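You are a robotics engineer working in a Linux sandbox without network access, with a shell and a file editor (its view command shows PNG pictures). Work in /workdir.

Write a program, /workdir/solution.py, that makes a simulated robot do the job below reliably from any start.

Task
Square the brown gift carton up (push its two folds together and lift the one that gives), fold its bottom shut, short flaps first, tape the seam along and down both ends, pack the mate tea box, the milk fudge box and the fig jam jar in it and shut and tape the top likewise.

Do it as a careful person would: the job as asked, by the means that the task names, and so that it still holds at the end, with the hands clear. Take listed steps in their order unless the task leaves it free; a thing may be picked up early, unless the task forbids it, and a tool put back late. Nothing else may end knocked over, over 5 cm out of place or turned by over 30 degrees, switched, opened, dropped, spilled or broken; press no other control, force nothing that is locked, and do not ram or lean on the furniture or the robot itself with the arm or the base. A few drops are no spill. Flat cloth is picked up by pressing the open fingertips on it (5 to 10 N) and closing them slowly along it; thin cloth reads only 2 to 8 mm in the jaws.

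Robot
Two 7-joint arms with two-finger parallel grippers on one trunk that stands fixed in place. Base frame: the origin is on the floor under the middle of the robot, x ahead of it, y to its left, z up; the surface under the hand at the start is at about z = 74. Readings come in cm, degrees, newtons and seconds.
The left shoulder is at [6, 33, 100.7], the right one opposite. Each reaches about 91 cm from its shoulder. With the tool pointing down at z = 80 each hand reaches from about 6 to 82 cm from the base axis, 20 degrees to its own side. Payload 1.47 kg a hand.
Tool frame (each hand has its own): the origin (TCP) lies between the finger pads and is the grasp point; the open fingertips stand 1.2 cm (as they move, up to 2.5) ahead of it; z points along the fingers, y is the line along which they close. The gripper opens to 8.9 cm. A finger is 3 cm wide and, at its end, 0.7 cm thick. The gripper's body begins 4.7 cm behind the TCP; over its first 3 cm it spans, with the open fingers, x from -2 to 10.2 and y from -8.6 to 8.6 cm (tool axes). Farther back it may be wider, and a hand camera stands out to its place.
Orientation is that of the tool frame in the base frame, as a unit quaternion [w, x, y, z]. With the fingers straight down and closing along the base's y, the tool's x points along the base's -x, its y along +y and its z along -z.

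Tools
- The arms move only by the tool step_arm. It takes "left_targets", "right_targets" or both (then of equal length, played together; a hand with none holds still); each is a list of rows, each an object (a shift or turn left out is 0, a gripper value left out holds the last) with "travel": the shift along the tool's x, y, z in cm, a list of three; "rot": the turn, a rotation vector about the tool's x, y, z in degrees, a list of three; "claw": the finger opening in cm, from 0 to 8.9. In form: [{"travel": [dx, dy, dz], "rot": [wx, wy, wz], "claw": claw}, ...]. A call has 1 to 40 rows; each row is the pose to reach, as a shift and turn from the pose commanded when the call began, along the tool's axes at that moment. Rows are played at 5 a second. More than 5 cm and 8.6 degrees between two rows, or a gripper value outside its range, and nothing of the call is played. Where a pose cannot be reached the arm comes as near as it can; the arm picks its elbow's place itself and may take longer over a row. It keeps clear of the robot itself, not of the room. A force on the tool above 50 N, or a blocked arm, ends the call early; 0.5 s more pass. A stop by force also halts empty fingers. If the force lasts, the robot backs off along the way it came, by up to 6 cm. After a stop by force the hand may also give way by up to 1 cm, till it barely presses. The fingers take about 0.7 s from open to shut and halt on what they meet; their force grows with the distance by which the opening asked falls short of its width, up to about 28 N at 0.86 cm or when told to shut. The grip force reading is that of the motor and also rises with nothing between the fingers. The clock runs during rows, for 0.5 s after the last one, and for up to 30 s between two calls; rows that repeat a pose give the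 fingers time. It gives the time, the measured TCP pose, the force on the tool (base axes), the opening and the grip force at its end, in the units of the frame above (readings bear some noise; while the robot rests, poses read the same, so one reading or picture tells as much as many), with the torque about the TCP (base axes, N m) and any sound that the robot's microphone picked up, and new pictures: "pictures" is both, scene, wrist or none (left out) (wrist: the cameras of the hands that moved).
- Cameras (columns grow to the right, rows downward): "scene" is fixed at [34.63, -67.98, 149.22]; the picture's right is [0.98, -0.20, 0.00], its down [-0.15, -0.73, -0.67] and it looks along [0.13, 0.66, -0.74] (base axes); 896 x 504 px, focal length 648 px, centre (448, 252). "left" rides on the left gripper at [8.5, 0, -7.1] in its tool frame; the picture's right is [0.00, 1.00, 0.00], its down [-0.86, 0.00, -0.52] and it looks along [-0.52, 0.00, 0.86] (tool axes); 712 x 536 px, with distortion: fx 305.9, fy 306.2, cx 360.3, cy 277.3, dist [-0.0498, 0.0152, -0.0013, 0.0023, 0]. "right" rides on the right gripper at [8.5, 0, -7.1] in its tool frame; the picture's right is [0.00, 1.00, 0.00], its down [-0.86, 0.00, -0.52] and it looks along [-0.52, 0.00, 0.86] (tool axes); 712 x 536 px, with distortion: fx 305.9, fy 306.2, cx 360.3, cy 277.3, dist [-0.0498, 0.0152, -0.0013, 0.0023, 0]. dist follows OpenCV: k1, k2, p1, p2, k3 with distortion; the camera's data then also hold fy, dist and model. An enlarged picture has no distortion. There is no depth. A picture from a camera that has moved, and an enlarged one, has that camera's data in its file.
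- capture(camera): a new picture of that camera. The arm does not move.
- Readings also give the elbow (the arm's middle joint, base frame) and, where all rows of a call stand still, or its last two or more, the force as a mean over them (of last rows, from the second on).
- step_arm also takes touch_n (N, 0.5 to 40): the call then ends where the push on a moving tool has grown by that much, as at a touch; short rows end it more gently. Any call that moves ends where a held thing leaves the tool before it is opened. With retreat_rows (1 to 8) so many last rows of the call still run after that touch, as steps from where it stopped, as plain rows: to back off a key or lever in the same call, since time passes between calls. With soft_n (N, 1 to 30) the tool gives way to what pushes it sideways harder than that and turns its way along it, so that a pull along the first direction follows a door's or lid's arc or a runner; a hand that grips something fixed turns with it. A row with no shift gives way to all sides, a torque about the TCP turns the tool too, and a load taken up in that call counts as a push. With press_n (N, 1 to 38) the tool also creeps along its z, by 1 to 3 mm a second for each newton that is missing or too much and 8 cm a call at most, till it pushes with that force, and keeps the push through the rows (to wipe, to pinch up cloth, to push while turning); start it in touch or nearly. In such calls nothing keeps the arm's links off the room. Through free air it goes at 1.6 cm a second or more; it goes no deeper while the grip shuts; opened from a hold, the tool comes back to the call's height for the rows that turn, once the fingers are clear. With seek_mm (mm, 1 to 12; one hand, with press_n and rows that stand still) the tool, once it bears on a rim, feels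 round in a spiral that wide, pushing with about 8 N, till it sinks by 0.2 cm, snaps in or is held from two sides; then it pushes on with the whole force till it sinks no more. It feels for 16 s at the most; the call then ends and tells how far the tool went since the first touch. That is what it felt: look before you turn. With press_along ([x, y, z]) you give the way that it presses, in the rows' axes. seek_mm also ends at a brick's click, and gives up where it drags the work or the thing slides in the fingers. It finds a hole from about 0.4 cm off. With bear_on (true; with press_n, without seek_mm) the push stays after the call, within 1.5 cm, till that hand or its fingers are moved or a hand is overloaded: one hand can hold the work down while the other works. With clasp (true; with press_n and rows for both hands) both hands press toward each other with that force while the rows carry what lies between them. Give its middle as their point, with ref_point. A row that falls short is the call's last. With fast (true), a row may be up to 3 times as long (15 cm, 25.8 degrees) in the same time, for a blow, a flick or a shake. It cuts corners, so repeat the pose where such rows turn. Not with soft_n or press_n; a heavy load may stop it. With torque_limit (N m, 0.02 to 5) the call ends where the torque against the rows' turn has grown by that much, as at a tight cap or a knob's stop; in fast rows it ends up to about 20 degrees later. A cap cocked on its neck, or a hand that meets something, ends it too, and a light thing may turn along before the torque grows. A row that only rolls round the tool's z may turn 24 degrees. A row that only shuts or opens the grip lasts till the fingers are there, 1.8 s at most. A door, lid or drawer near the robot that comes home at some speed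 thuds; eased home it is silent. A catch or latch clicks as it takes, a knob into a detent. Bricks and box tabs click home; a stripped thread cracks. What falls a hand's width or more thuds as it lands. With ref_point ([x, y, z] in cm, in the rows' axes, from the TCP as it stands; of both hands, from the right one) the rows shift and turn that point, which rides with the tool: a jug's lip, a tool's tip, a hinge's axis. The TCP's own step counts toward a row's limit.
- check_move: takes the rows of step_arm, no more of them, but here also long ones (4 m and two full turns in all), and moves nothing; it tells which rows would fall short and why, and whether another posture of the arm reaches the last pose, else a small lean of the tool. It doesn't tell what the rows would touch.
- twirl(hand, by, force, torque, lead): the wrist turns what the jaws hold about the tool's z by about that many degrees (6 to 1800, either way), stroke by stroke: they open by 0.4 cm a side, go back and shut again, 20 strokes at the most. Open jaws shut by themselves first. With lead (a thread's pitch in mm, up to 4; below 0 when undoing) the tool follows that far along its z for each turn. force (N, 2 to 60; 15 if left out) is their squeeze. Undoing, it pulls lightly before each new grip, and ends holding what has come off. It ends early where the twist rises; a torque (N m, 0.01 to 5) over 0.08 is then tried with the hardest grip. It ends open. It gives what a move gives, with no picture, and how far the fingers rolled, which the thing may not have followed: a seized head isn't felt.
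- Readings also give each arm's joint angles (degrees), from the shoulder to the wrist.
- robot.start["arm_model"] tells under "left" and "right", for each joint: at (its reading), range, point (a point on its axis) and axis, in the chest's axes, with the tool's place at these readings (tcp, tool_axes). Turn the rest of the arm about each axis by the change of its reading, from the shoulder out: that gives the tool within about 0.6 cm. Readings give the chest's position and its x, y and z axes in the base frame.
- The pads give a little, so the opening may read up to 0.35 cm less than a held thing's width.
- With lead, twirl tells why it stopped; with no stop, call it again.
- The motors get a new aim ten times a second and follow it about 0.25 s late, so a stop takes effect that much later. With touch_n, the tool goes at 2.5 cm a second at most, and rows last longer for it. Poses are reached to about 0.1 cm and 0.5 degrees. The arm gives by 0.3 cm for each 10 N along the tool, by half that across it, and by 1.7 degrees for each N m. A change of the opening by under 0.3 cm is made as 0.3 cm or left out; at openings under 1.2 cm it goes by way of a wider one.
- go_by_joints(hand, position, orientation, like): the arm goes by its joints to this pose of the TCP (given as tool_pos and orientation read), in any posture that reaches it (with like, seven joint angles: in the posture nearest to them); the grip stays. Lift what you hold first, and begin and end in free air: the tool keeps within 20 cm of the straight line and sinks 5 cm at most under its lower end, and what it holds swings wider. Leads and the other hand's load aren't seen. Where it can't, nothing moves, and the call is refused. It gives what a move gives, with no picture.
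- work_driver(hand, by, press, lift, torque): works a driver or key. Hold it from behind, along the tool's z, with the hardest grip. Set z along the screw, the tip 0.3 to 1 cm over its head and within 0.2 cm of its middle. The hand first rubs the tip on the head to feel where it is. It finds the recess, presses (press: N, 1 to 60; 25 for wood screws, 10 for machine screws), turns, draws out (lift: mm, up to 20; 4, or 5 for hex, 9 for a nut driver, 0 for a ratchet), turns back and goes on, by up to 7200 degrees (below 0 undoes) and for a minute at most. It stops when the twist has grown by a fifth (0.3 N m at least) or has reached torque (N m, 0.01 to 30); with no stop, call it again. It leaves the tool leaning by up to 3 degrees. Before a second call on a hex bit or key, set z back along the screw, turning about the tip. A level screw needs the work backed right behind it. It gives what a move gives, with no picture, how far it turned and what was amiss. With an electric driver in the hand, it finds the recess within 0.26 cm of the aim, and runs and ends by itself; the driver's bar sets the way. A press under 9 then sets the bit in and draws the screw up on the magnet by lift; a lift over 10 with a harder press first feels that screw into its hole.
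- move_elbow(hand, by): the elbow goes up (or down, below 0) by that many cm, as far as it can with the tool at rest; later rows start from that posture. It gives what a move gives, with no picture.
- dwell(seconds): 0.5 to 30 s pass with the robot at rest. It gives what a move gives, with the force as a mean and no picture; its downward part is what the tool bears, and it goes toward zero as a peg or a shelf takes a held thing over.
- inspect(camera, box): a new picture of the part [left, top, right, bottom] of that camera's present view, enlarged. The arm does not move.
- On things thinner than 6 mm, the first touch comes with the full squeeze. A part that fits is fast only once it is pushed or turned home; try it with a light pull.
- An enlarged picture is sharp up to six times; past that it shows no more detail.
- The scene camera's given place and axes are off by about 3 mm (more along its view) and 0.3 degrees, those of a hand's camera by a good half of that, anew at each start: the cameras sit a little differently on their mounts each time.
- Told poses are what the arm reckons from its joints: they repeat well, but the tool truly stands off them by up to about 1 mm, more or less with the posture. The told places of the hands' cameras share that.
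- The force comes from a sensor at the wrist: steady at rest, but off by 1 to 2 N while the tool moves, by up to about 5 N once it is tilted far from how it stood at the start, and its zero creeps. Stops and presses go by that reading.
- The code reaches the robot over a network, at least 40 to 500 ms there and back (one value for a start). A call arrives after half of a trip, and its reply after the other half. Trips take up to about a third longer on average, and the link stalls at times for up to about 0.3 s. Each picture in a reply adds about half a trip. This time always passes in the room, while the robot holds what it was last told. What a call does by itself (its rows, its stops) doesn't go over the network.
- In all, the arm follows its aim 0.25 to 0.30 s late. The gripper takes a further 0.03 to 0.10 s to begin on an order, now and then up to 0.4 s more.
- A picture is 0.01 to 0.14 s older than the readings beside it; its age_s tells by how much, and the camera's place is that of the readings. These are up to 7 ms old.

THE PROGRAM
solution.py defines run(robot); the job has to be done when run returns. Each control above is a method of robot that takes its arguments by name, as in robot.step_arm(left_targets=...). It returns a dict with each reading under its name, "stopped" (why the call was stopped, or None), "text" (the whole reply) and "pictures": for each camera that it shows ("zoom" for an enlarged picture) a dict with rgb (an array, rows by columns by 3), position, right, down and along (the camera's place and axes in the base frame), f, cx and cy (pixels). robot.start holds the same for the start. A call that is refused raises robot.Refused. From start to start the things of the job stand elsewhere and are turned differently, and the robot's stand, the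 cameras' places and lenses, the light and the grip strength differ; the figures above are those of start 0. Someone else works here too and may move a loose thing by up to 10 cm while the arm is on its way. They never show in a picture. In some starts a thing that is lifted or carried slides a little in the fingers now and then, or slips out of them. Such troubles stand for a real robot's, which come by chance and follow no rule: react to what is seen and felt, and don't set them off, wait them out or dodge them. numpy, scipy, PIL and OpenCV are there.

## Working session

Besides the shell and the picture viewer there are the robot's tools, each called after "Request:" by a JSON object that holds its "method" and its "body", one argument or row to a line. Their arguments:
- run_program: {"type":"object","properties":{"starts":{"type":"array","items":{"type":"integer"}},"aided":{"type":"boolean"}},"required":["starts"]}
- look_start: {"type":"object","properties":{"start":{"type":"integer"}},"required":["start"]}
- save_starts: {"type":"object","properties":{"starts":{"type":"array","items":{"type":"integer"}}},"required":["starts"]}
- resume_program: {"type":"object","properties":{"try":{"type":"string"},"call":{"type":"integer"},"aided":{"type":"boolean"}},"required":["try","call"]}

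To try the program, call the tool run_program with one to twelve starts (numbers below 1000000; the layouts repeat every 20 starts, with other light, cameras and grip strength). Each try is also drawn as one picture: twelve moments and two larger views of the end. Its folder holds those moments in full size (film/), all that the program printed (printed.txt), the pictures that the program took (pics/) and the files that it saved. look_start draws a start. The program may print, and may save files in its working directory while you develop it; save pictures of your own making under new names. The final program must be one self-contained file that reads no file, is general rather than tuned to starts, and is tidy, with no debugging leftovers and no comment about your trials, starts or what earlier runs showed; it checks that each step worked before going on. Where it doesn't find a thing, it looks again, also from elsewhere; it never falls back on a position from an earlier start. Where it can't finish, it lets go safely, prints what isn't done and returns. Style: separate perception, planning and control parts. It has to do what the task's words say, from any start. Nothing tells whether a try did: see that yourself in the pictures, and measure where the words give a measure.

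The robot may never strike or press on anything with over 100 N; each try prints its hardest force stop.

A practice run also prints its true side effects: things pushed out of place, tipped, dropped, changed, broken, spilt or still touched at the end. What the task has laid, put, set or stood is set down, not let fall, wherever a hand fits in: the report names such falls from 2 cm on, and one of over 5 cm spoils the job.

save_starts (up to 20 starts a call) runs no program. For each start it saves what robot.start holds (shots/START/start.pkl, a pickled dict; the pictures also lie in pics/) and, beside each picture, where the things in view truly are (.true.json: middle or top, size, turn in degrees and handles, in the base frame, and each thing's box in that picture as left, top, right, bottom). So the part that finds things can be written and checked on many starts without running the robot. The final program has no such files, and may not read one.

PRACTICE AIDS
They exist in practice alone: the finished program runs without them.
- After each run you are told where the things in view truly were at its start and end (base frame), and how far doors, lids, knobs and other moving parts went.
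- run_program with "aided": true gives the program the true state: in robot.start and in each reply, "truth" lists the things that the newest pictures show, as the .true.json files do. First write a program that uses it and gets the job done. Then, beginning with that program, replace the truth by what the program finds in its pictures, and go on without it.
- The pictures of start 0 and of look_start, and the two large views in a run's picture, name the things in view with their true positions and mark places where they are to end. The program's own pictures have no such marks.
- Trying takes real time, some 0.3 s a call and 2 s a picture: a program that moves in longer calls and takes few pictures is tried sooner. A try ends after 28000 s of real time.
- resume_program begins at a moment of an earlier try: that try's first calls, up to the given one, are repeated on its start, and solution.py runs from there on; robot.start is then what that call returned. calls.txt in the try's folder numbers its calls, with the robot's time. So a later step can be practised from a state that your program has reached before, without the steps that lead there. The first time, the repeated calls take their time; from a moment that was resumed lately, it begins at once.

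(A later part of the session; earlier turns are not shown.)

```bash
cd /workdir; cat src/2_plan.py
```

```text
# ======================================================================================
# Planning: postures of the arms
# ======================================================================================
HAND_OUTLINE = np.array([[0, 0, 2.5], [0, 8.6, -6.7], [0, -8.6, -6.7], [11, 0, -8], [0, 0, -28]])


class Chain:
    """Kinematics of one arm, for many postures at once."""

    def __init__(self, start, hand):
        model = start["arm_model"][hand]
        chest = np.array(start["chest position"])
        self.zero = np.radians(model["at"])
        self.limits = np.radians(model["range"]).T
        self.points = np.array(model["point"]) + chest
        self.axes = np.array([unit(axis) for axis in model["axis"]])
        self.tcp = np.array(model["tcp"]) + chest
        self.tool = Rotation.from_matrix(np.array(model["tool_axes"]).T).as_matrix()
        low, high = [-60, -70, -170, 20, -170, -80, -170], [170, 100, 170, 170, 170, 170, 170]
        self.seeds = np.radians(np.random.default_rng(1).uniform(low, high, (200, 7)))

    def forward(self, q):
        """TCP place and orientation, and a point on each joint's axis with that axis."""
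        R, t = np.tile(np.eye(3), (len(q), 1, 1)), np.zeros((len(q), 3))
        points, axes = [], []
        for point, axis, angle in zip(self.points, self.axes, (q - self.zero).T):
            points.append(R @ point + t)
            axes.append(R @ axis)
            K, angle = np.cross(np.eye(3), axis), angle[:, None, None]
            R = R @ (np.eye(3) + np.sin(angle) * K + (1 - np.cos(angle)) * (K @ K))
            t = points[-1] - R @ point
        return R @ self.tcp + t, R @ self.tool, np.stack(points, 1), np.stack(axes, 1)

    def solve(self, pose, q, rounds):
        """Damped least squares from each q: postures, their misses, joints and Jacobians."""
        for left_over in range(rounds, -1, -1):
            p, R, points, axes = self.forward(q)
            twist = Rotation.from_matrix(pose.R @ R.transpose(0, 2, 1)).as_rotvec()
            error = np.hstack([(pose.p - p) / 30, twist])
            miss = 30 * np.linalg.norm(error, axis=1)
            J = np.concatenate([np.cross(axes, p[:, None] - points) / 30, axes], 2)
            if not left_over or miss.max() < 0.02:
                return q, miss, points, J
            damped = J.transpose(0, 2, 1) @ J + 5e-4 * np.eye(6)
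            step = (J @ np.linalg.solve(damped, error[..., None]))[..., 0]
            step *= 0.4 / np.maximum(0.4, np.abs(step).max(1))[:, None]
            q = np.clip(q + step, *self.limits)

    def aloft(self, pose, height):
        """The pose raised to a height, with the wrist at an easy distance from the shoulder."""
        pose = pose.moved(Z * max(0, TABLE + height - pose.p[2]))
        out = (pose.p - 24.7 * pose.R[:, 2] - self.points[1]) * [1, 1, 0]
        reach = np.linalg.norm(out)
        return pose.moved(out * (np.clip(reach, 27, 45) / reach - 1))

    def dip(self, now, goals):
        """How far the hand sinks toward the things on each joint move."""
        lows = []
        for k in np.linspace(0, 1, 9):
            p, R, _, _ = self.forward(now + k * (goals - now))
            cloud = p[:, None] + HAND_OUTLINE @ R.transpose(0, 2, 1)
            off_table = (cloud[..., 0] > 70) | (np.abs(cloud[..., 1]) > 55)
            lows.append((cloud[..., 2] - 6 * off_table).min(1))
        return np.maximum(np.min([lows[0], lows[-1]], 0).clip(None, TABLE + 31) - np.min(lows, 0), 0)

    def postures(self, path, now, seeds=200):
        """Unlike postures to begin a path in, each with its score, the best first."""
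        q, miss, _, _ = self.solve(path[0], np.vstack([now, self.seeds[:seeds]]), 50)
        first = q = q[miss < 0.1]
        if not len(q):
            return []
        worst = np.inf
        for pose in densified(path, 8, 15):
            q, miss, points, J = self.solve(pose, q, 6)
            arm = points[:, 2:6]
            to_limit = np.degrees(np.minimum(q - self.limits[0], self.limits[1] - q).min(1))
            sticks_out = np.minimum(arm[..., 1] - 46, 122 - arm[..., 2]).max(1)
            worst = np.minimum(worst, [
                1.5 * np.minimum(to_limit - 30, 0),
                2 * np.minimum(arm[..., 2].min(1) - TABLE - 20, 0),
                0.4 * (points[:, 3, 2] - 130),
                100 * np.minimum(np.linalg.svd(J, compute_uv=False)[:, -1] - 0.25, 0),
                np.minimum(np.degrees(q[:, 5]) + 15, 0),
                -4 * np.maximum(sticks_out, 0),
                -0.06 * np.degrees(np.abs(q[:, [0, 2, 4]] - [1, 0, 0]).sum(1)),
                -300 * (miss > 0.2)])
        way = np.degrees(np.abs(first - now)) @ [1, 1, 1, 1, 0.5, 0.5, 0.2]
        dip = self.dip(now, first)
        scores = worst.sum(0) - 0.02 * way - 6 * dip
        chosen = []
        for index in np.argsort(-scores):
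            if scores[index] > -250 and all(np.abs(first[index] - other).max() > 0.5 for _, other in chosen):
                chosen.append((scores[index], first[index]))
                if len(chosen) == 1: self.note = "%s dip%.0f %s %s" % (worst[:, index].round(), dip[index], np.degrees(first[index]).round(), np.degrees(q[index]).round())  #D
        return chosen


def between(a, b, count):
    """Even steps from pose a to pose b."""
    twist = Rotation.from_matrix(a.R.T @ b.R).as_rotvec()
    return [Pose(a.p + (b.p - a.p) * k, a.R @ Rotation.from_rotvec(twist * k).as_matrix(), b.claw)
            for k in np.arange(1, count + 1) / count]


def steps_needed(a, b, step, twist):
    angle = np.degrees(Rotation.from_matrix(a.R.T @ b.R).magnitude())
    return max(1, int(np.ceil(np.linalg.norm(b.p - a.p) / step)), int(np.ceil(angle / twist)))


def densified(path, step, twist):
    poses = [path[0]]
    for a, b in zip(path, path[1:]):
        poses += between(a, b, steps_needed(a, b, step, twist))
    return poses


def per_hand(moments):
    """From a list of {hand: pose} to {hand: list of poses}."""
    return {hand: [moment[hand] for moment in moments] for hand in moments[0]}


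# ======================================================================================
# Planning: poses of the hands
# ======================================================================================
def tip_length(gap):
    """How far the fingertips stand ahead of the TCP."""
    return 1.2 + 1.3 * np.sqrt(max(0.0, 1 - (gap / OPEN) ** 2))


def tip_at(point, R):
    """The pose that puts the lowest edge of the shut fingertips on a point."""
    return Pose(point - tip_length(0) * R[:, 2] + 0.7 * np.sign(R[2, 1]) * R[:, 1], R, 0)


def camera_pose(position, target, side=Y):
    """The pose that puts a hand's camera at a place, facing a point, its right toward a side."""
    forward = unit(target - position)
    right = unit(side - forward * (forward @ side))
    R = Rotation.from_matrix(np.column_stack([right, np.cross(forward, right), forward]) @ CAMERA_AXES)
    return Pose(position - R.apply(CAMERA_AT), R.as_matrix(), OPEN)


def watch_pose(site, hand, nearer=0):
    """Out of the other arm's way, with the carton and this hand's end of it in view."""
    side = SIDE[hand]
    return camera_pose(site.at(side * (30 - nearer), -12, 50), site.at(side * (8 - nearer), 14))


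def peek_pose(x, y):
    """Straight down on a place, with the hand on the robot's side of its camera."""
    return camera_pose(np.array([x, y, TABLE + 40]), np.array([x - 3, y - 3, TABLE]), -Y)


def overhead_pose(x, y):
    return camera_pose(np.array([x - 14, y, TABLE + 46]), np.array([x + 4, y, TABLE]))


def choose_site(near, far, right, left):
    """As near the best site as the table's edge and the things around allow."""
    x = np.clip(max(min(SITE.x, far - 17.5), near + 10.5), 37, 50)
    rightmost = np.interp(x, [46, 50], [-21, -19])
    return Spot(x, np.clip((right + left) / 2 + 2, rightmost, -15), SITE.yaw)


class Opening:
    """Fingertip poses that shear the flat carton open while its lower long wall stays down."""

    def __init__(self, spot, angle, spare=0.0):
        self.along, self.R = spot.along, tool_axes(-Z, -spot.across)
        self.left, self.right = (spot.at(along, 0, tip_length(0) + 0.1) - self.drift(angle)
                                 for along in (12.9 + spare, -29.7 - spare))

    def poses(self, angle, squeeze, furthest=0):
        furthest = max(angle, furthest)
        return {"left": self.prop(furthest, squeeze), "right": self.lift(angle, squeeze, furthest)}

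    def drift(self, angle):
        """The carton slides to the right as it opens, which makes room for the left hand."""
        return -0.7 * SHORT * (1 - cos(min(angle, 90))) * self.along

    def prop(self, angle, squeeze):
        """The left finger stays at the left fold, leans clear of the wall, and leaves past 90."""
        held = min(angle, 90)
        lean = np.clip(0.9 * (held - 40), 0, None)
        R = turn(np.cross(self.along, Z), -lean) @ self.R
        climb = np.interp(held, [45, 85], [0, 2])
        tip = self.left - tip_length(0) * Z + self.drift(angle)
        tip = tip + (0.7 * sin(lean) + climb) * Z
        tip = tip - (squeeze + 0.7 * (1 - cos(lean)) + climb * cos(held) / sin(held)) * self.along
        tip = tip + np.clip(angle - 90, 0, 40) * (0.4 * self.along + 0.45 * Z)
        return Pose(tip - tip_length(0) * R[:, 2], R, 0)

    def lift(self, angle, squeeze, furthest):
        """The right finger carries the right fold along its arc."""
        sink = np.interp(angle, [2, 10, 80, 110], [0.6, 0.68, 0.7, 0.8]) if angle >= furthest else 0.5
        arc = (17 * (1 - cos(angle)) + squeeze) * self.along + (17 * sin(angle) - sink) * Z
        return Pose(self.right + self.drift(furthest) + arc, self.R, 0)


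class Clasp(namedtuple("Clasp", "middle axis up half tilt gap clear")):
    """Both hands' fingertips on two opposite walls. The axis points to the left hand; raised
    by `clear`, the fingers are over the carton."""

    def poses(self, out):
        poses = {}
        for hand, side in SIDE.items():
            R = tool_axes(-side * self.axis * cos(self.tilt) - self.up * sin(self.tilt), self.up)
            touch = self.middle + side * (self.half + out) * self.axis
            poses[hand] = Pose(touch - R @ [1.5, 0, tip_length(self.gap)], R, self.gap)
        return poses

    def raised(self, height):
        return self._replace(middle=self.middle + height * Z)


# A quarter roll away from the robot: the heights of the walls' middle before and after it,
# the clasped point (over that middle before and after it), the opening, the hands' first lean.
Roll = namedtuple("Roll", "before after over_before over_after gap lead")
STAND_UP = Roll(LYING, ON_FLAPS, 2.5, 0.0, OPEN, 45)
LAY_DOWN = Roll(ON_FLAPS, LYING, 1.0, 2.5, 4.0, 45)
SET_UPRIGHT = Roll(LYING, UPRIGHT, 3.5, 2.0, 4.0, 58)


def roll_clasp(roll, spot, angle):
    """The clasp on the end walls with the carton rolled by an angle, just on the table."""
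    R = turn(spot.along, angle)
    height = roll.before * cos(angle) + roll.after * sin(angle)
    middle = spot.at(up=height) + R @ (roll.over_before * Z - roll.over_after * spot.across)
    up = turn(spot.along, angle - roll.lead) @ Z
    return Clasp(middle, spot.along, up, LONG / 2, 33, roll.gap, 13)


def top_clasp(spot, top, heading, width):
    """The clasp from above that carries the carton or turns it on the table."""
    return Clasp(spot.at(up=top - 2.5), turn(Z, heading) @ X, Z, width / 2, 63, 7.0, 6)


def side_clasp(spot, top):
    """The clasp that carries the carton while its flaps stand up."""
    return Clasp(spot.at(up=top - 2.8), spot.along, Z, LONG / 2, 33, 7.0, 13)


def swivel_stroke(spot, site, top, by):
    """Clasps, on either pair of walls, that turn the shut carton by as much of an angle as they can."""
    least = np.interp(site.x, [38, 50], [70, 55])  # of the headings that both arms reach
    quarters = np.floor((spot.yaw - least + 5 * np.sign(by)) / 90)
    heading, width = spot.yaw - 90 * quarters, SHORT if quarters % 2 else LONG
    return [top_clasp(spot, top, heading, width)] + [
        top_clasp(site, top, h, width) for h in sweep(heading, np.clip(heading + by, least, least + 90), 7)]


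def short_flap_pose(spot, top, hand, angle):
    """A fingertip on the outer face of that hand's short flap, folded in by an angle."""
    inward = -SIDE[hand] * spot.along
    lean = np.interp(angle, [0, 90], [55, 35])
    R = tool_axes(inward * sin(lean) - Z * cos(lean), inward)
    normal = Z * sin(angle) - inward * cos(angle)
    tip = [[x, y, z] for x in (-1.5, 1.5) for y, z in ((0, 2.5), (0, 1.5))] @ R.T
    clear = 0.2 - ((tip - 2.5 * R[:, 2]) @ normal).min()
    crease = spot.at(up=top - 0.4) - LONG / 2 * inward
    point = crease + 6.3 * (inward * sin(angle) + Z * cos(angle)) + clear * normal
    return Pose(point - 2.5 * R[:, 2], R, 0)


def both_short_flaps_pose(spot, top):
    """The open right hand with a fingertip on each short flap, leaning off the near flap."""
    R = tool_axes(-Z * cos(25) - spot.across * sin(25), -spot.across)
    return Pose(spot.at(0, -1.5, top + 0.06) - tip_length(OPEN) * R[:, 2], R, OPEN)


def long_flap_pose(spot, top, hand, angle, press=0.45, radius=FLAP, back=0.0):
    """A fingertip on a long flap: the left hand's on the near one, the right's on the far one."""
    side = SIDE[hand]
    along, lean = (9.5, 35) if hand == "left" else (-5.0, 30)
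    R = tool_axes(-Z * cos(lean) - side * spot.along * sin(lean), -spot.across)
    across = -side * (SHORT / 2 - radius * sin(angle) + back)
    return tip_at(spot.at(along, across, top + radius * cos(angle) + 0.18 * sin(angle) - press), R)


def seam_pose(spot, top, press):
    """The left fingertip on the seam's left end, where it holds both flaps and the carton."""
    return long_flap_pose(spot, top, "left", 90, press, back=-0.25)


GUN_HULL = np.vstack([disc(5.3, -2.9, 2.9), disc(1.3, -2.9, 2.9) + GUN_ROLLER,
                      block((-18.8,), (-3.8, -1.6), (-1.6, 1.6))])


def gun_lying(spot, rest="flat"):
    return spot.pose().carrying(GUN_RESTS[rest])


def gun_on_seam(spot, along, up, lean):
    """The gun with its roller on the seam's line and its handle leaning left."""
    nose = -Z * cos(lean) - spot.along * sin(lean)
    blade = Z * sin(lean) - spot.along * cos(lean)
    G = np.column_stack([nose, blade, np.cross(nose, blade)])
    return Pose(spot.at(along, 0, up) - G @ GUN_ROLLER, G)


def gun_skimming(G, hold, place, gap=0.7):
    """The gun turned to G with the TCP over a place, and its lowest point just over the table."""
    hub = place - G @ hold.p
    return Pose(np.r_[hub[:2], TABLE + gap - (GUN_HULL @ G[2]).min()], G)


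def gun_ferry(home, spot, top):
    """The gun's way to the carton. It stays just over the table till it hangs nose down."""
    start = gun_lying(home).carrying(GUN_HOLD).p
    end = np.array([np.clip(start[0] - 6, 36, 48), spot.y - 37, 0])
    way = [gun_skimming(turn(Z, home.yaw * (1 - angle / 180)) @ turn(X - Z, -angle), GUN_HOLD,
                        start + (end - start) * min(1, angle / 72)) for angle in range(0, 181, 12)]
    return way, [way[-1].moved((top - 2) * Z), gun_on_seam(spot, -18, top + 8, -25)]


def holding(hold, poses):
    """The TCP's poses for those of a thing that it holds."""
    return [pose.carrying(hold) for pose in poses]


def gun_topples(spot, rest):
    """Ways of a fingertip across the top of the roll that tip the gun onto its side plate."""
    gun = gun_lying(spot, rest)
    return [[Pose(gun.p + off * gun.R[:, 2] + up * Z, tool_axes(-Z, camera), 0)
             for off, up in ((7, 16), (7, 6.4), (-3.5, 6.4), (-3.5, 16))]
            for camera in (-spot.along, gun.R[:, 2])]


def gun_shifts(spot, rest, home, site):
    """Ways of the hand that take the lying gun from above, turn it clear of the carton and lay it home."""
    by = (home.yaw - spot.yaw + 180) % 360 - 180
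    turning = [Spot(44, site.y - 35, spot.yaw + by * k) for k in (0, 0.5, 1) if abs(by) > 25]
    along, left, up = (-8.7, -2.7, 3.5) if rest == "flat" else (-12, 2.7, 3.0)
    holds = [Pose(np.array([along, left, up]), tool_axes(-Z, camera)) for camera in (X, -X)]
    places = [place.pose().moved(Z) for place in [spot, *turning, home]]
    return [holding(hold, [spot.pose(), *places, home.pose()]) for hold in holds]


def gun_righting(spot):
    """The hand's way that takes the overturned gun and rolls it onto the rim of its roll."""
    hold = Pose(np.array([-12, -2.7, -1.0]), tool_axes(X + Z, X))
    grasp = gun_lying(spot, "upside down").carrying(hold)
    way = [gun_skimming(turn(Z, spot.yaw) @ turn(Y, 30 * min(1, 1.5 * k)) @ turn(X, 180 + 95 * k),
                        hold, grasp.p) for k in np.linspace(0, 1, 9)]
    return [grasp] + holding(hold, way)


def grasp_axes(heading, lean):
    """Fingers down, with the camera toward a heading and the wrist leaning that way."""
    toward = turn(Z, heading) @ X
    return tool_axes(-Z * cos(lean) - toward * sin(lean), toward)


# How each good is gripped (TCP height, lean), and its way in the carton: along, across,
# height of its foot, and the camera's heading from the seam's.
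Stow = namedtuple("Stow", "grip lean way")
STOWS = {
    "tea box": Stow(3.1, 3, [(-4.2, -0.3, 13, 325), (-5.2, -0.2, 7, 325), (-5.6, -0.2, 2.6, 325)]),
    "fudge box": Stow(3.0, 8, [(4.8, -0.2, 13, 205), (6.0, -0.1, 6.4, 205), (6.3, -0.1, 2.6, 205)]),
    "jam jar": Stow(3.5, 14, [(0.2, -2.6, 13, 315), (0.4, -3.0, 5.5, 315), (0.5, -4.2, 5.5, 293),
                              (0.6, -4.9, 5.5, 270), (0.6, -4.9, 2.6, 270)]),
}


def stow_path(name, spot):
    """Over the flaps the hand leans toward its shoulder, which lengthens its reach."""
    stow = STOWS[name]
    path = [Pose(spot.at(along, across, up + stow.grip), grasp_axes(spot.yaw + heading, stow.lean))
            for along, across, up, heading in stow.way]
    return [Pose(path[0].p + 8.5 * Z, turn(-X - Y, 9) @ path[0].R)] + path


def clearance(pose, gap, obstacles):
    """How far the hand stays from blocks given as spot, length, width and height."""
    hand = np.vstack(finger_pieces(pose, gap) + [pose.p + HAND_OUTLINE[3:4] @ pose.R.T,
                                                 pose.p - 5.4 * pose.R[:, 0] - 8 * pose.R[:, 2]])
    gaps = [3.0]
    for spot, length, width, height in obstacles:
        offset = hand - spot.at()
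        gaps.append(np.max([np.abs(offset @ spot.along) - length / 2,
                            np.abs(offset @ spot.across) - width / 2, offset[:, 2] - height], 0).min())
    return min(gaps)


def good_grasp(name, good, heading):
    stow = STOWS[name]
    return Pose(good.at(up=stow.grip), grasp_axes(heading, stow.lean))


def good_ferry(chain, name, good, heading, spot, turning):
    """From a good's place up, and round in one sense or the other, to over the carton."""
    stow, entry = STOWS[name], stow_path(name, spot)[0]
    grasp = good_grasp(name, good, heading)
    high = chain.aloft(grasp, entry.p[2] - TABLE + 1)
    by = turning * ((turning * (spot.yaw + stow.way[0][3] - heading)) % 360)
    middle = chain.aloft(Pose((high.p + entry.p) / 2, turn(Z, by) @ grasp.R), 0).p
    round_about = [Pose(high.p + (middle - high.p) * k, turn(Z, by * k) @ grasp.R) for k in (1 / 3, 2 / 3, 1)]
    return [grasp.moved(8 * Z), high] + round_about + [entry]


def regrasp(name, good, spot):
    """The grasp on a good that has fallen into the carton, and the way that lifts it out."""
    heading = spot.yaw + STOWS[name].way[-1][3]
    if name != "jam jar":
        heading += (good.yaw - heading + 90) % 180 - 90
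    grasp = good_grasp(name, good, heading).moved(FLOOR * Z)
    return grasp, [grasp.moved(20 * Z), stow_path(name, spot)[0]]


def plan_pick(chain, now, name, good, spot, obstacles):
    """Headings of the camera and senses of turning for a good's way, the best first."""
    plans = []
    for heading in range(0, 360, 30) if name == "jam jar" else (good.yaw, good.yaw + 180):
        grasp = good_grasp(name, good, heading)
        room = clearance(grasp, GOODS[name][1] + 2.6, obstacles)
        for turning in (1, -1):
            path = [chain.aloft(grasp, 39), grasp] + good_ferry(chain, name, good, heading, spot, turning)
            postures = chain.postures(path + stow_path(name, spot)[1:], now, seeds=25)
            if postures:
                plans.append((postures[0][0] + 25 * min(room, 1.5), heading - good.yaw, turning))
    if VERBOSE: trace("   picks", np.round(sorted(plans, reverse=True)[:3]).tolist())  #D
    return [plan[1:] for plan in sorted(plans, reverse=True)]
```

```bash
cd /workdir; cat src/3_control.py; cat dev/shim.py; cat mk.sh sum.sh
```

```text
# ======================================================================================
# Control
# ======================================================================================
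class Rig:
    """Both arms: keeps the commanded poses and plays poses as rows."""

    def __init__(self, robot):
        self.robot, self.reply = robot, robot.start
        self.chains = {hand: Chain(robot.start, hand) for hand in HANDS}
        self.aim = {hand: self.pose(hand) for hand in HANDS}

    def pose(self, hand):
        w, x, y, z = self.reply[hand + "_orientation"]
        return Pose(np.array(self.reply[hand + "_tool_pos"], float),
                    Rotation.from_quat([x, y, z, w]).as_matrix())

    def force(self, hand):
        return np.array(self.reply[hand + "_contact_force"], float)

    def gap(self, hand):
        return self.reply[hand + "_finger_gap"]

    def joints(self, hand):
        return np.radians(self.reply[hand + "_joint angles"])

    def settle(self, *hands):
        """In free air the commanded pose is the measured one."""
        for hand in hands:
            self.aim[hand] = self.pose(hand)

    def move(self, step=4.0, twist=8.0, hold=0, touch=None, **paths):
        """Play a pose or a list of poses for each hand. Tells whether a touch ended it."""
        paths = {hand: path if isinstance(path, list) else [path] for hand, path in paths.items()}
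        rows = {hand: [self.aim[hand]] for hand in paths}
        for index in range(max(map(len, paths.values()))):
            goals = {hand: path[min(index, len(path) - 1)] for hand, path in paths.items()}
            count = max(steps_needed(rows[hand][-1], goals[hand], step, twist) for hand in paths)
            for hand in paths:
                rows[hand] += between(rows[hand][-1], goals[hand], count)
        rows = {hand: poses[1:] + poses[-1:] * hold for hand, poses in rows.items()}
        for first in range(0, max(map(len, rows.values())), 40):
            if self._play({hand: poses[first:first + 40] for hand, poses in rows.items()}, touch):
                return True
        return False

    def _play(self, rows, touch):
        order = {hand + "_targets": self._rows(hand, poses) for hand, poses in rows.items()}
        if touch:
            order["touch_n"] = touch
        self.reply = self.robot.step_arm(**order)
        stopped = self.reply["stopped"]
        if stopped:
            self.settle(*HANDS)
            if touch and "as much as was asked" in stopped:
                return True
            raise Trouble("a move was stopped: " + stopped)
        self.aim.update({hand: poses[-1] for hand, poses in rows.items()})
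        for hand in rows:
            give = np.linalg.norm(self.force(hand))
            if steps_needed(self.aim[hand], self.pose(hand), 1.5 + 0.12 * give, 5 + 0.4 * give) > 1:
                trace("   short", hand, self.aim[hand].p, self.pose(hand).p, [self.reply[h + "_joint angles"] for h in rows], [l for l in self.reply["text"].split("\n") if l.split(":")[0] not in self.reply])  #D
                self.settle(*rows)
                raise FellShort("a hand fell short of its pose")
        return False

    def _rows(self, hand, poses):
        """Poses as rows from the commanded one, with turns that run on past half a turn."""
        aim, rows, last = self.aim[hand], [], np.zeros(3)
        for pose in poses:
            rot = Rotation.from_matrix(aim.R.T @ pose.R).as_rotvec(degrees=True)
            if np.linalg.norm(rot - last) > 180 and np.linalg.norm(rot) > 20:
                rot = rot - 360 * unit(rot)
            rows.append({"travel": (aim.R.T @ (pose.p - aim.p)).tolist(), "rot": rot.tolist()})
            if pose.claw is not None:
                rows[-1]["claw"] = float(pose.claw)
            last = rot
        return rows

    def shift(self, by, *hands, **options):
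        return self.move(**{hand: self.aim[hand].moved(by) for hand in hands}, **options)

    def grip(self, hand, claw):
        self.move(hold=3, **{hand: self.aim[hand].opened(claw)})

    def bear_down(self, hand, force):
        """Press straight down, and keep pressing while the other hand works."""
        self.reply = self.robot.step_arm(**{hand + "_targets": [{"travel": [0, 0, 0]}] * 10},
                                         press_n=force, press_along=(-self.aim[hand].R[2]).tolist(),
                                         bear_on=True)
        self.settle(hand)

    def wait(self, seconds):
        self.reply = self.robot.dwell(seconds=seconds)

    def swing(self, hand, path):
        """Go to a path's first pose in a posture that can follow the path, high over the table."""
        chain = self.chains[hand]
        with suppress(FellShort):
            self.move(**{hand: chain.aloft(self.aim[hand], 39)})
        entry = chain.aloft(path[0], 39)
        x, y, z, w = Rotation.from_matrix(entry.R).as_quat()
        tried = []
        for _ in range(4):
            options = [q for _, q in chain.postures([entry] + path, self.joints(hand))
                       if all(np.abs(q - other).max() > 0.4 for other in tried)]
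            if not options:
                break
            tried.append(options[0])
            if VERBOSE: trace("   plan", hand[0], chain.note)  #D
            try:
                self.reply = self.robot.go_by_joints(
                    hand=hand, position=entry.p.tolist(), orientation=[w, x, y, z],
                    like=np.degrees(options[0]).tolist())
            except self.robot.Refused as e:  #D
                trace("   refused", e)  #D
                continue  #D
            except self.robot.Refused:
                continue
            self.settle(hand)
            if VERBOSE and np.abs(np.degrees(self.joints(hand) - options[0])).max() > 15: trace("   swung", hand, np.degrees(self.joints(hand)).round(), np.degrees(options[0]).round())  #D
            if self.reply["stopped"]:
                raise Trouble("a swing was stopped: " + self.reply["stopped"])
            if self.can_follow(hand, path):
                self.move(**{hand: path[0]})
                return
        if not self.can_follow(hand, [entry] + path):
            raise Trouble(f"the {hand} arm cannot reach what it has to")
        self.move(**{hand: [entry, path[0]]})

    def easiest(self, hand, paths):
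        """The one of some paths that suits the arm best."""
        chain = self.chains[hand]
        return max(paths, key=lambda path: max([-999] + [
            score for score, _ in chain.postures([chain.aloft(path[0], 39)] + path, self.joints(hand), 60)]))

    def can_follow(self, hand, path):
        rows = self._rows(hand, [pose.opened(None) for pose in path])
        reply = self.robot.check_move(**{hand + "_targets": rows})
        if "every row is in reach" not in reply["text"]: trace("   check", hand, reply["text"][:300])  #D
        return "every row is in reach" in reply["text"]

    def rise(self, height, *hands):
        """Straight up to a height over the table."""
        lifts = {hand: self.aim[hand].moved(Z * max(0, TABLE + height - self.aim[hand].p[2]))
                 for hand in hands}
        self.move(**lifts)
        self.settle(*hands)

    def post(self, **poses):
        """Send hands to poses high over the table, unless they are there."""
        for hand, pose in poses.items():
            if steps_needed(self.aim[hand], pose, 0.5, 2) > 1 or self.gap(hand) < OPEN - 0.5:
                self.swing(hand, [pose])
                self.move(hold=2, **{hand: pose})

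    def views(self, *hands):
        """New pictures from those hands' cameras."""
        views = []
        for hand in hands:
            other = HANDS[hand == "left"]
            picture = self.robot.capture(camera=hand)["pictures"][hand]
            joints = self.chains[other].forward(self.joints(other)[None])[2][0]
            views.append(View(picture, finger_pieces(self.pose(hand), self.gap(hand)),
                              arm_balls(self.pose(other), joints)))
            keep(self, hand)  #D
        return views

    def squeeze(self, poses, axis, out, least, force):
        """Bring both hands in from poses(out) till they press with a force: out and force."""
        zero = self.force("left") - self.force("right")
        pressed = 0.0
        while pressed < force:
            out -= np.clip(0.035 * (force + 3 - pressed), 0.12, 0.45)
            if out < least:
                raise Trouble("nothing is between the hands")
            self.move(step=0.25, hold=1, **poses(out))
            pressed = (self.force("left") - self.force("right") - zero) @ axis / 2
        trace("   squeezed %.2f %.1f" % (out, pressed))  #D
        return out, pressed

np.set_printoptions(precision=2, suppress=True, linewidth=170, legacy='1.25')
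_log=open('log.txt','w')
def trace(*a):
    _log.write(' '.join(str(x) for x in a)+'\n'); _log.flush()
def truth(rep):
    t=rep.get('truth') or []
    if isinstance(t,dict): t=t['things']
    return {x['name'].replace('brown gift carton','c').strip():x for x in t}
def angles(T):
    o=[]
    for n,k in (('right wall','RW'),('back wall','BW'),('left wall','LW'),('left bottom flap','lb'),('right bottom flap','rb'),('front bottom flap','fb'),('back bottom flap','bb'),('left top flap','lt'),('right top flap','rt'),('front top flap','ft'),('back top flap','bt')):
        if 'c '+n in T: o.append('%s%.0f'%(k,T['c '+n]['now']))
    c=T.get('c')
    return ' '.join(o)+(' | %s y%s t%s'%(c['centre'],c['yaw'],c['tilt']) if c else '')
TMAX=2600;PICS=0;VERBOSE=0;FIRST=0;LAST=99;CALLS=[0];PUSH=[];TR={};LASTCAP=[None];NK=[0];SITE0=None
import pickle,os,time
def state(rig,tag):
    T={}
    if not(VERBOSE or 'TROUBLE' in tag): return
    for cam in('scene','right','left')[:3 if 'TROUBLE' in tag else PICS]: T.update(truth(rig.robot.capture(camera=cam)))
    trace(tag,'t%.0f call %d'%(rig.reply['time'],CALLS[0]),*['%s F%s g%.2f'%(h[0].upper(),rig.force(h).round(1),rig.gap(h)) for h in HANDS],angles(T))
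class Rigged:
    def __init__(s,r): s.moved=1; s.r=r; s.start=r.start; s.Refused=r.Refused
    def __getattr__(s,n):
        def f(**k):
            CALLS[0]+=1; rep=getattr(s.r,n)(**k)
            if rep.get('time',0)>TMAX: raise SystemError('time cap')
            if n=='capture':
                if s.moved: TR.clear()
                LASTCAP[0]=rep; TR.update(truth(rep))
            s.moved=n!='capture'
            return rep
        return f
def rigged(robot):
    if 'arm_model' not in robot.start: robot.start.update(MODEL)
    return Rigged(robot)
def keep(rig,hand):
    rep=dict(LASTCAP[0]); p=dict(rep['pictures'][hand]); p['rgb']=cv2.imencode('.png',np.ascontiguousarray(p['rgb']))[1]
    rep.update(rig.reply); rep['truth']=LASTCAP[0].get('truth'); rep['pictures']={hand:p}; rep['hand']=hand; NK[0]+=1
    with open('looks%02d.pkl'%(NK[0]//30),'ab') as f: pickle.dump(rep,f)
def report(name,found,scores):
    sp,extra=found if isinstance(found,tuple) else (found,'')
    e=''; T=TR
    if sp is not None:
        if "carton" in name and "c" in T:
            c=T['c']; t=Spot(*c['centre'][:2],c['yaw'])
            if c['tilt']>45: t=min((Spot(*t.at(0,k*8.7)[:2],t.yaw) for k in(1,-1)),key=sp.distance)
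            elif c['centre'][2]>80 and 'c back wall' in T: t=Spot(*T['c back wall']['centre'][:2],t.yaw)
            e='%.2f %.2f %.1f '%(sp.x-t.x,sp.y-t.y,(sp.yaw-t.yaw+90)%180-90)+' '.join(a for a in angles(T).split('|')[0].split() if int(a[2:]) not in(-1,0,1,89,90,91))
        for k,t in T.items():
            if ' '.join(name.replace('close ','').replace('inside ','').split()[:2]) in k and 'carton' not in name:
                t=Spot(*t['centre'][:2],t['yaw'])
                if 'gun' in k: t=Spot(*t.at(3.5,-1 if T[k]['tilt']<45 else 1 if T[k]['tilt']>135 else 0)[:2],t.yaw)
                e='%.2f %.2f %.1f tilt %d z%.1f'%(sp.x-t.x,sp.y-t.y,(sp.yaw-t.yaw+90)%180-90,T[k]['tilt'],T[k]['centre'][2])
    trace('   #%d'%NK[0],name,sp,np.round(extra) if len(np.ravel(extra)) and not isinstance(extra,str) else '',np.round(scores,2),'err',e)
MODEL={'arm_model': {'left': {'at': [34.63, -28.21, -15.73, 122.04, -7.38, 85.31, -158.67], 'range': [[-175.0, 175.0], [-116.0, 118.0], [-175.0, 175.0], [-3.0, 181.0], [-175.0, 175.0], [-95.0, 178.0], [-175.0, 175.0]], 'point': [[6.0, 33.0, 0.0], [6.0, 33.0, 0.0], [-5.39, 40.87, 25.82], [-0.92, 39.51, 28.21], [31.83, 27.81, 33.07], [31.83, 27.81, 33.07], [38.91, 25.05, 23.37]], 'axis': [[0.0, 0.0, -1.0], [0.5683, 0.8228, 0.0], [0.3889, -0.2686, -0.8812], [0.3504, 0.9278, -0.1282], [-0.9286, 0.362, 0.0818], [0.3632, 0.9317, -0.0002], [0.0001, 0.0001, 1.0]], 'slides': [False, False, False, False, False, False, False], 'tcp': [38.91, 25.05, 8.39], 'tool_axes': [[-1.0, -0.0006, 0.0001], [-0.0006, 1.0, -0.0002], [-0.0001, -0.0001, -1.0]]}, 'right': {'at': [59.58, -24.57, -21.45, 119.23, -8.81, 83.87, -139.25], 'range': [[-175.0, 175.0], [-116.0, 118.0], [-175.0, 175.0], [-3.0, 181.0], [-175.0, 175.0], [-95.0, 178.0], [-175.0, 175.0]], 'point':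 [[6.0, -33.0, 0.0], [6.0, -33.0, 0.0], [-0.17, -43.51, 26.65], [3.74, -40.65, 28.68], [30.89, -18.73, 32.65], [30.89, -18.73, 32.65], [36.64, -13.76, 22.96]], 'axis': [[0.0, 0.0, 1.0], [-0.8624, 0.5063, 0.0], [-0.2105, -0.3586, 0.9094], [-0.6342, 0.7581, 0.1521], [0.752, 0.6505, -0.1063], [-0.6542, 0.7563, -0.0002], [0.0005, 0.0001, -1.0]], 'slides': [False, False, False, False, False, False, False], 'tcp': [36.65, -13.76, 7.98], 'tool_axes': [[-1.0, -0.0018, -0.0005], [-0.0018, 1.0, 0.0001], [0.0005, 0.0001, -1.0]]}}, 'chest position': [0.01, 0.01, 100.7]}
# usage: sh mk.sh "VERBOSE=1;FIRST=3;SITE=Spot(..)"   (dev build)
cd /workdir; (cat src/*.py dev/shim.py; echo "$1") > solution.py; python3 -m py_compile solution.py
#!/bin/bash
# usage: sum.sh RUN : printed lines of all starts
for d in /workdir/runs/$(printf %03d $((10#$1)))_*; do echo "## $(basename $d) $(grep -h ' site' $d/log.txt 2>/dev/null| cut -c8-27)"; cut -c1-150 $d/printed.txt | uniq -c | sed -E 's/^ +//'; done
```

```bash
cd /workdir; sed -n 1,350p src/4_job.py
```

```text
# ======================================================================================
# The job: single acts of the hands
# ======================================================================================
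class Hands:
    """What the hands do at places that they are given."""

    def __init__(self, rig):
        self.rig = rig
        self.site = SITE
        self.holding_seam = False
        self.first_seat = None

    def withdraw(self, *hands):
        """Feel the way up and out from wherever a step broke off."""
        rig = self.rig
        rig.settle(*hands)
        for hand in hands:
            for way in (Z - 0.6 * rig.aim[hand].R[:, 2], Z, Z + SIDE[hand] * Y):
                try:
                    if rig.aim[hand].p[2] < TABLE + 30 and not rig.shift(5 * unit(way), hand, touch=12):
                        rig.move(touch=12, **{hand: rig.aim[hand].moved(Z * (TABLE + 30.5 - rig.aim[hand].p[2]))})
                except Trouble:
                    continue
        rig.settle(*hands)

    # ---- squaring up ----------------------------------------------------------------
    def reach_folds(self, spot, angle):
        opening = Opening(spot, angle)
        preview = per_hand([opening.poses(angle, -1.3)] + [opening.poses(a, 0) for a in sweep(angle, 130, 22)])
        for hand, path in preview.items():
            self.rig.swing(hand, [path[0].moved(13 * Z)] + path)

    def square_up(self, spot, angle, force):
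        """Push the folds together and lift the right one well past square, for it springs back."""
        rig, opening = self.rig, Opening(spot, angle)
        apart = opening.poses(angle, -1.3)
        rig.move(**{hand: pose.moved(6 * Z) for hand, pose in apart.items()})
        rig.move(step=0.5, touch=8, **apart)
        trace("   down", [round(rig.aim[hand].p[2] - apart[hand].p[2], 2) for hand in HANDS])  #D
        if max(rig.aim[hand].p[2] - apart[hand].p[2] for hand in HANDS) > 0.25:
            raise Trouble("a finger came down on something")
        give = 0.3
        if angle < 15:
            out, pressed = rig.squeeze(lambda out: opening.poses(angle, -out), spot.along, 1.3, -3.0, force)
            give = 0.045 * pressed
            opening = Opening(spot, angle, out + give)

        def shear(start, end, **options):
            moments = [opening.poses(a, np.interp(max(a, start), [20, 35, 60], [give, 0.25, 0.1]), start)
                       for a in [start, *sweep(start, end, 4)]]
            rig.move(hold=2, **per_hand(moments), **options)
            state(rig, "shear %d" % end)  #D

        shear(angle, max(angle, 20), step=2)
        shear(max(angle, 20), 124, step=2)
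        shear(124, 130, step=0.3, touch=10)
        rig.wait(8)
        shear(130, 65, step=2)
        rig.shift(3 * Z - 3 * spot.along, "right")
        rig.rise(26, *HANDS)

    # ---- turning the carton over and round -------------------------------------------
    def take(self, clasp, force):
        """Close both hands on the carton from 3 cm off; tells how far in they had to go."""
        self.rig.move(**clasp.poses(3))
        self.rig.settle(*HANDS)
        self.rig.move(step=0.6, hold=1, **clasp.poses(1.0))
        return self.rig.squeeze(clasp.poses, clasp.axis, 1.0, -2.0, force)[0]

    def set_down(self, clasp, out):
        """Lower the clasped carton till the table bears it, and draw the hands off."""
        rig = self.rig
        rig.move(step=1, hold=1, **clasp.raised(0.7).poses(out))
        if not rig.move(step=0.12, touch=3, **clasp.raised(-1.5).poses(out)):
            raise Trouble("the carton did not meet the table")
        trace("   set down", [(rig.aim[h].p - clasp.poses(out)[h].p).round(2) for h in HANDS], rig.force("left"), rig.force("right"))  #D
        self.unclasp(clasp.axis)

    def unclasp(self, axis):
        rig = self.rig
        for distance, step in ((1.0, 0.3), (2.5, 1.5)):
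            rig.move(step=step, **{hand: rig.aim[hand].moved(side * distance * axis)
                                   for hand, side in SIDE.items()})
        rig.settle(*HANDS)

    def carry(self, clasps, force=8.5, lift=0.8):
        """Take the carton by the first clasp, lead it through the rest, and set it down."""
        rig, first, last = self.rig, clasps[0], clasps[-1]
        preview = per_hand([first.raised(first.clear).poses(4), first.poses(3)]
                           + [clasp.poses(0) for clasp in clasps[::2] + [last]]
                           + [last.poses(3.5), last.raised(last.clear).poses(3.5)])
        for hand in HANDS:
            rig.swing(hand, preview[hand])
        try:
            out = self.take(first, force)
            rig.move(step=2, twist=7, **per_hand([clasp.raised(lift).poses(out) for clasp in clasps]))
            state(rig, "conveyed")  #D
            self.set_down(last, out)
        except Trouble:
            rig.shift(-lift * Z, *HANDS, step=0.2, touch=3)
            self.unclasp(unit(rig.aim["left"].p - rig.aim["right"].p))
            raise
        rig.shift(last.clear * Z, *HANDS)

    def roll(self, roll, spot):
        """Give the carton a quarter roll, and set it down at the site."""
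        self.carry([roll_clasp(roll, spot, 0)] + [roll_clasp(roll, self.site, a) for a in sweep(0, 90, 7)],
                   force=7, lift=1.5)
        self.rig.move(**{hand: self.rig.aim[hand].moved(9 * Z + 3 * side * Y) for hand, side in SIDE.items()})

    # ---- shutting an end --------------------------------------------------------------
    def fold_short_flaps(self, spot, top):
        """Fold both well past level and hold them, so that they stay nearly shut."""
        rig = self.rig
        paths = {hand: [short_flap_pose(spot, top, hand, angle) for angle in sweep(-33, 120, 8)]
                 for hand in HANDS}
        for hand, path in paths.items():
            rig.swing(hand, [path[0].moved(10 * Z)] + path[::4])
        rig.move(**{hand: path[0] for hand, path in paths.items()})
        if rig.move(hold=2, touch=14, **paths):
            raise Trouble("a short flap does not fold")
        state(rig, "shorts")  #D
        rig.wait(5)
        rig.move(**{hand: path[-2:-9:-1] for hand, path in paths.items()})
        rig.move(**{hand: rig.aim[hand].moved(10 * Z + 5 * side * spot.along)
                    for hand, side in SIDE.items()})
        state(rig, "shorts rest")  #D

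    def fold_long_flaps(self, spot, top, upright):
        """Fold both by pressing on their edges; the left hand ends up holding the seam."""
        rig = self.rig

        def arc(hand, start, end, **options):
            return [long_flap_pose(spot, top, hand, a, **options) for a in sweep(start, end, 6)]

        def near(angle, press):
            return long_flap_pose(spot, top, "left", angle, press)

        def far(press):
            return long_flap_pose(spot, top, "right", 0, press)

        def fold(**path):
            if rig.move(hold=2, touch=22, **path):
                raise Trouble("a long flap does not fold")
            state(rig, "long")  #D

        shorts = both_short_flaps_pose(spot, top)
        rig.swing("left", [near(0, -6).moved(4 * spot.along)] + arc("left", 0, 90)[::3])
        rig.swing("right", [shorts.moved(13 * Z), shorts, far(-5)] + arc("right", 0, 90)[::3])
        rig.move(left=near(0, -1))
        if upright:
            rig.move(right=shorts.moved(5 * Z))
            fold(right=shorts, step=1)
        rig.move(left=near(0, 0.45), step=0.3, hold=2)
        fold(left=arc("left", 0, 42))
        if upright:
            rig.move(right=[shorts.moved(2 * Z + spot.across), shorts.moved(12 * Z + 3 * spot.across)],
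                     step=1.5)
        fold(left=arc("left", 42, 90))
        rig.wait(2)
        face = {"radius": 7.2, "back": 1.5}
        rig.move(left=arc("left", 90, 45) + [near(45, -0.6)] + [
            long_flap_pose(spot, top, "left", 45, press, **face) for press in (-1.5, 0)])
        fold(left=arc("left", 45, 90, **face))
        rig.move(right=[far(-5), far(-1)])
        rig.move(right=far(0.45), step=0.3, hold=2)
        fold(right=arc("right", 0, 90))
        rig.move(left=[rig.aim["left"].moved(2 * Z), seam_pose(spot, top, -1.5),
                       seam_pose(spot, top, 0.45)], step=0.7)
        self.bear_on_seam(top)
        rig.shift(3 * Z, "right", step=1.5)
        rig.shift(14 * Z - 14 * spot.along, "right")

    def hold_seam(self, spot, top):
        rig = self.rig
        rig.swing("left", [seam_pose(spot, top, -12), seam_pose(spot, top, 0)])
        rig.move(left=seam_pose(spot, top, -1.5))
        rig.move(left=seam_pose(spot, top, 0.2), step=0.4)
        self.bear_on_seam(top)

    def bear_on_seam(self, top):
        self.rig.bear_down("left", 11)
        self.holding_seam = True
        state(self.rig, "held")  #D
        if abs(self.rig.aim["left"].p[2] - seam_pose(self.site, top, 0).p[2]) > 0.9:
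            self.let_seam_go(top)
            raise Trouble("the flaps do not lie level under the finger")

    def let_seam_go(self, top):
        if self.holding_seam:
            self.holding_seam = False
            self.rig.shift(2 * Z, "left", step=0.5)
            self.rig.rise(top + 10, "left")

    # ---- taping -----------------------------------------------------------------------
    def reach_gun(self, home, spot, top):
        grasp = gun_lying(home).carrying(GUN_HOLD)
        raising, over = gun_ferry(home, spot, top)
        work = [gun_on_seam(spot, along, top + up, lean)
                for along, up, lean in ((-16, -5, -25), (-12, 1, -25), (5, 1, 0))]
        there = raising[::3] + over
        self.rig.swing("right", [grasp.moved(11 * Z).opened(6.5), grasp]
                       + holding(GUN_HOLD, there + work + there[::-1]))

    def tape_half(self, home, spot, top):
        """Take the gun, tape half a seam, and lay the gun back."""
        rig, grasp = self.rig, gun_lying(home).carrying(GUN_HOLD)
        raising, over = gun_ferry(home, spot, top)
        rig.move(right=grasp.moved(6 * Z))
        if rig.move(right=grasp, step=1, touch=8):
            raise Trouble("the fingers came down on the tape gun")
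        with ExitStack() as way_back:
            way_back.callback(self.put_down, "right", GUN_WIDTH, 6.5)
            rig.grip("right", 0)
            self.first_seat = np.zeros(3)
            self.first_seat = self.firm_seat(1.5, 6)
            way_back.callback(self.level_gun, raising)
            self.lead_gun(raising, GUN_HOLD)
            way_back.callback(self.lower_gun, raising[-1], over)
            self.lead_gun(over, GUN_HOLD)
            self.roll_tape(spot, top, slid(GUN_HOLD, self.firm_seat(3, 12)))

    def seat(self):
        """The gun's slide since it was gripped; None where it has slid too far to be seen."""
        self.expect_held("right", GUN_WIDTH, "tape gun")
        seat = gun_seat(self.rig.views("right"), self.rig.pose("right"))
        return None if seat is None else seat - self.first_seat

    def firm_seat(self, along, angle):
        seat = self.seat()
        if seat is None or (np.abs(seat) > [along, 1.2, angle]).any():
            raise Trouble("the tape gun lies askew in the fingers")
        return seat

    def lead_gun(self, way, hold):
        self.rig.move(right=holding(hold, way), step=2.5, twist=6, hold=1)

    def lower_gun(self, hanging, over):
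        """From the carton down to just over the table, which a gun that has slid far feels for."""
        rig = self.rig
        self.expect_held("right", GUN_WIDTH, "tape gun")
        rig.shift(2 * Z - 2 * Y, "right")
        seat = self.seat()
        self.lead_gun(over[::-1], slid(GUN_HOLD, [11, 0, 0] if seat is None else seat))
        seat = self.seat()
        if seat is not None:
            self.lead_gun([hanging], slid(GUN_HOLD, seat))
        elif rig.move(right=hanging.carrying(GUN_HOLD), step=0.4, touch=4):
            rig.shift(1.5 * Z, "right")

    def level_gun(self, raising):
        """Turn the gun back along the way that raised it, from where on that way it is."""
        seat, now = self.seat(), self.rig.aim["right"]
        poses = holding(GUN_HOLD, raising)
        turned = np.argmin([steps_needed(pose, now, 99, 1) for pose in poses])
        if seat is None:
            seat = [np.clip(now.p[2] - poses[turned].p[2], 0, 11), 0, 0]
            trace("   felt", seat)  #D
        self.lead_gun(raising[turned::-1], slid(GUN_HOLD, seat))

    def put_down(self, hand, width, claw):
        """Lower what a hand holds till it is borne, and only then let go."""
        rig = self.rig
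        with suppress(Trouble):
            if self.gripping(hand, width) and not rig.shift(-3 * Z, hand, step=0.15, touch=4):
                rig.shift((TABLE + 2 - rig.aim[hand].p[2]) * Z, hand, step=0.4, touch=4)
        trace("   put down", rig.aim[hand].p.round(2), rig.gap(hand))  #D
        rig.grip(hand, claw)
        rig.settle(hand)
        rig.shift(7 * unit(Z - rig.aim[hand].R[:, 2]), hand, step=2)

    def topple_gun(self, spot, rest):
        path = self.rig.easiest("right", gun_topples(spot, rest))
        self.rig.swing("right", path)
        if self.rig.move(right=path[1:3], step=1, touch=10):
            raise Trouble("the tape gun does not tip over")
        self.rig.move(right=path[3])

    def relay(self, hand, name, width, path):
        """Grip a thing at a path's first pose, lead it along, and set it down at the last."""
        rig = self.rig
        rig.swing(hand, [path[0].moved(12 * Z).opened(min(width + 4, OPEN))] + path + [path[-1].moved(8 * Z)])
        if rig.move(step=1, touch=8, **{hand: path[0]}):
            raise Trouble("the fingers came down on the " + name)
        try:
            rig.grip(hand, 0)
            self.expect_held(hand, width, name)
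            rig.move(step=2.5, twist=6, hold=1, **{hand: path[1:-1] + [path[-1].moved(Z)]})
        finally:
            self.put_down(hand, width, min(width + 4, OPEN))

    def gripping(self, hand, width):
        return self.rig.gap(hand) > width - 0.42

    def expect_held(self, hand, width, name):
        if not self.gripping(hand, width) or self.rig.gap(hand) > width + 0.7:
            raise Trouble(f"the {name} is not in the hand")

    def roll_tape(self, spot, top, hold):
        """Tape up the right end wall and along the seam to past its middle."""
        rig = self.rig
        wall, lean, sag = -(LONG + BOARD) / 2, -25, np.zeros(3)

        def roller(along, up, lean=lean):
            return gun_on_seam(spot, along, top + up, lean).carrying(hold).moved(-sag)

        def find(goal, normal):
            """Feel for a surface; tells where the roller's axis is as it just touches."""
            rig.move(right=rig.aim["right"], hold=1)
            zero = rig.force("right")
            if not rig.move(right=goal, step=0.15, touch=2.5):
                raise Trouble("the roller did not meet the carton")
            gun = rig.pose("right").carrying(hold.inverse())
            axis = gun.p + gun.R @ GUN_ROLLER - spot.at(up=top)
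            trace("   found", axis.round(2), rig.force("right") - zero)  #D
            sag[:] += 0.7 * (axis @ spot.across) * spot.across
            return axis @ normal, zero

        rig.move(right=[roller(wall + 2.5, 6), roller(wall + 2.5, 2.8)])
        level, _ = find(roller(wall + 2.5, -0.5), Z)
        rig.shift(3 * Z, "right")
        rig.settle("right")
        rig.move(right=[roller(wall - 4, 4), roller(wall - 4, -5.2), roller(wall - 2.6, -5.2)])
        face, zero = find(roller(wall + 0.5, -5.2), spot.along)
        rig.shift(-2 * spot.along, "right")
        rig.settle("right")
        press = 1.2
        for up in (-5.2, -5.2, -3.0, -0.6):
            rig.move(right=roller(face + press, up), step=0.35, hold=1)
            pushed = (zero - rig.force("right")) @ spot.along
            PUSH.append(round(pushed, 1))  #D
            press += np.clip((6.5 - pushed) / 8, -0.3, 0.3)
        edge = face + 1.35
        rig.move(step=0.3, right=[roller(edge - 0.9 * cos(a), level * sin(a)) for a in (20, 45, 70, 90)]
                 + [roller(edge + 0.7, level - 0.1)])
        sink = 0.7
        for along in np.r_[edge + 1.2, np.arange(edge + 1.4, 5, 2.0)]:
            rig.move(right=roller(along, level - sink, np.interp(along, [edge + 2, 2], [lean, 0])),
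                     step=0.5, twist=2, hold=1)
            pushed = (rig.force("right") - zero) @ Z
            PUSH.append(round(pushed, 1))  #D
            sink += np.clip((8 - pushed) / 22, -0.25, 0.25)
        trace("   pushes", PUSH, rig.gap("right"), rig.force("left")); PUSH.clear()  #D
        rig.shift(3 * Z, "right", step=1)
        rig.settle("right")

    # ---- packing ----------------------------------------------------------------------
    def reach_good(self, grasp, ferry, stow):
        self.rig.swing("left", [ferry[0].opened(OPEN), grasp] + ferry + stow)
```

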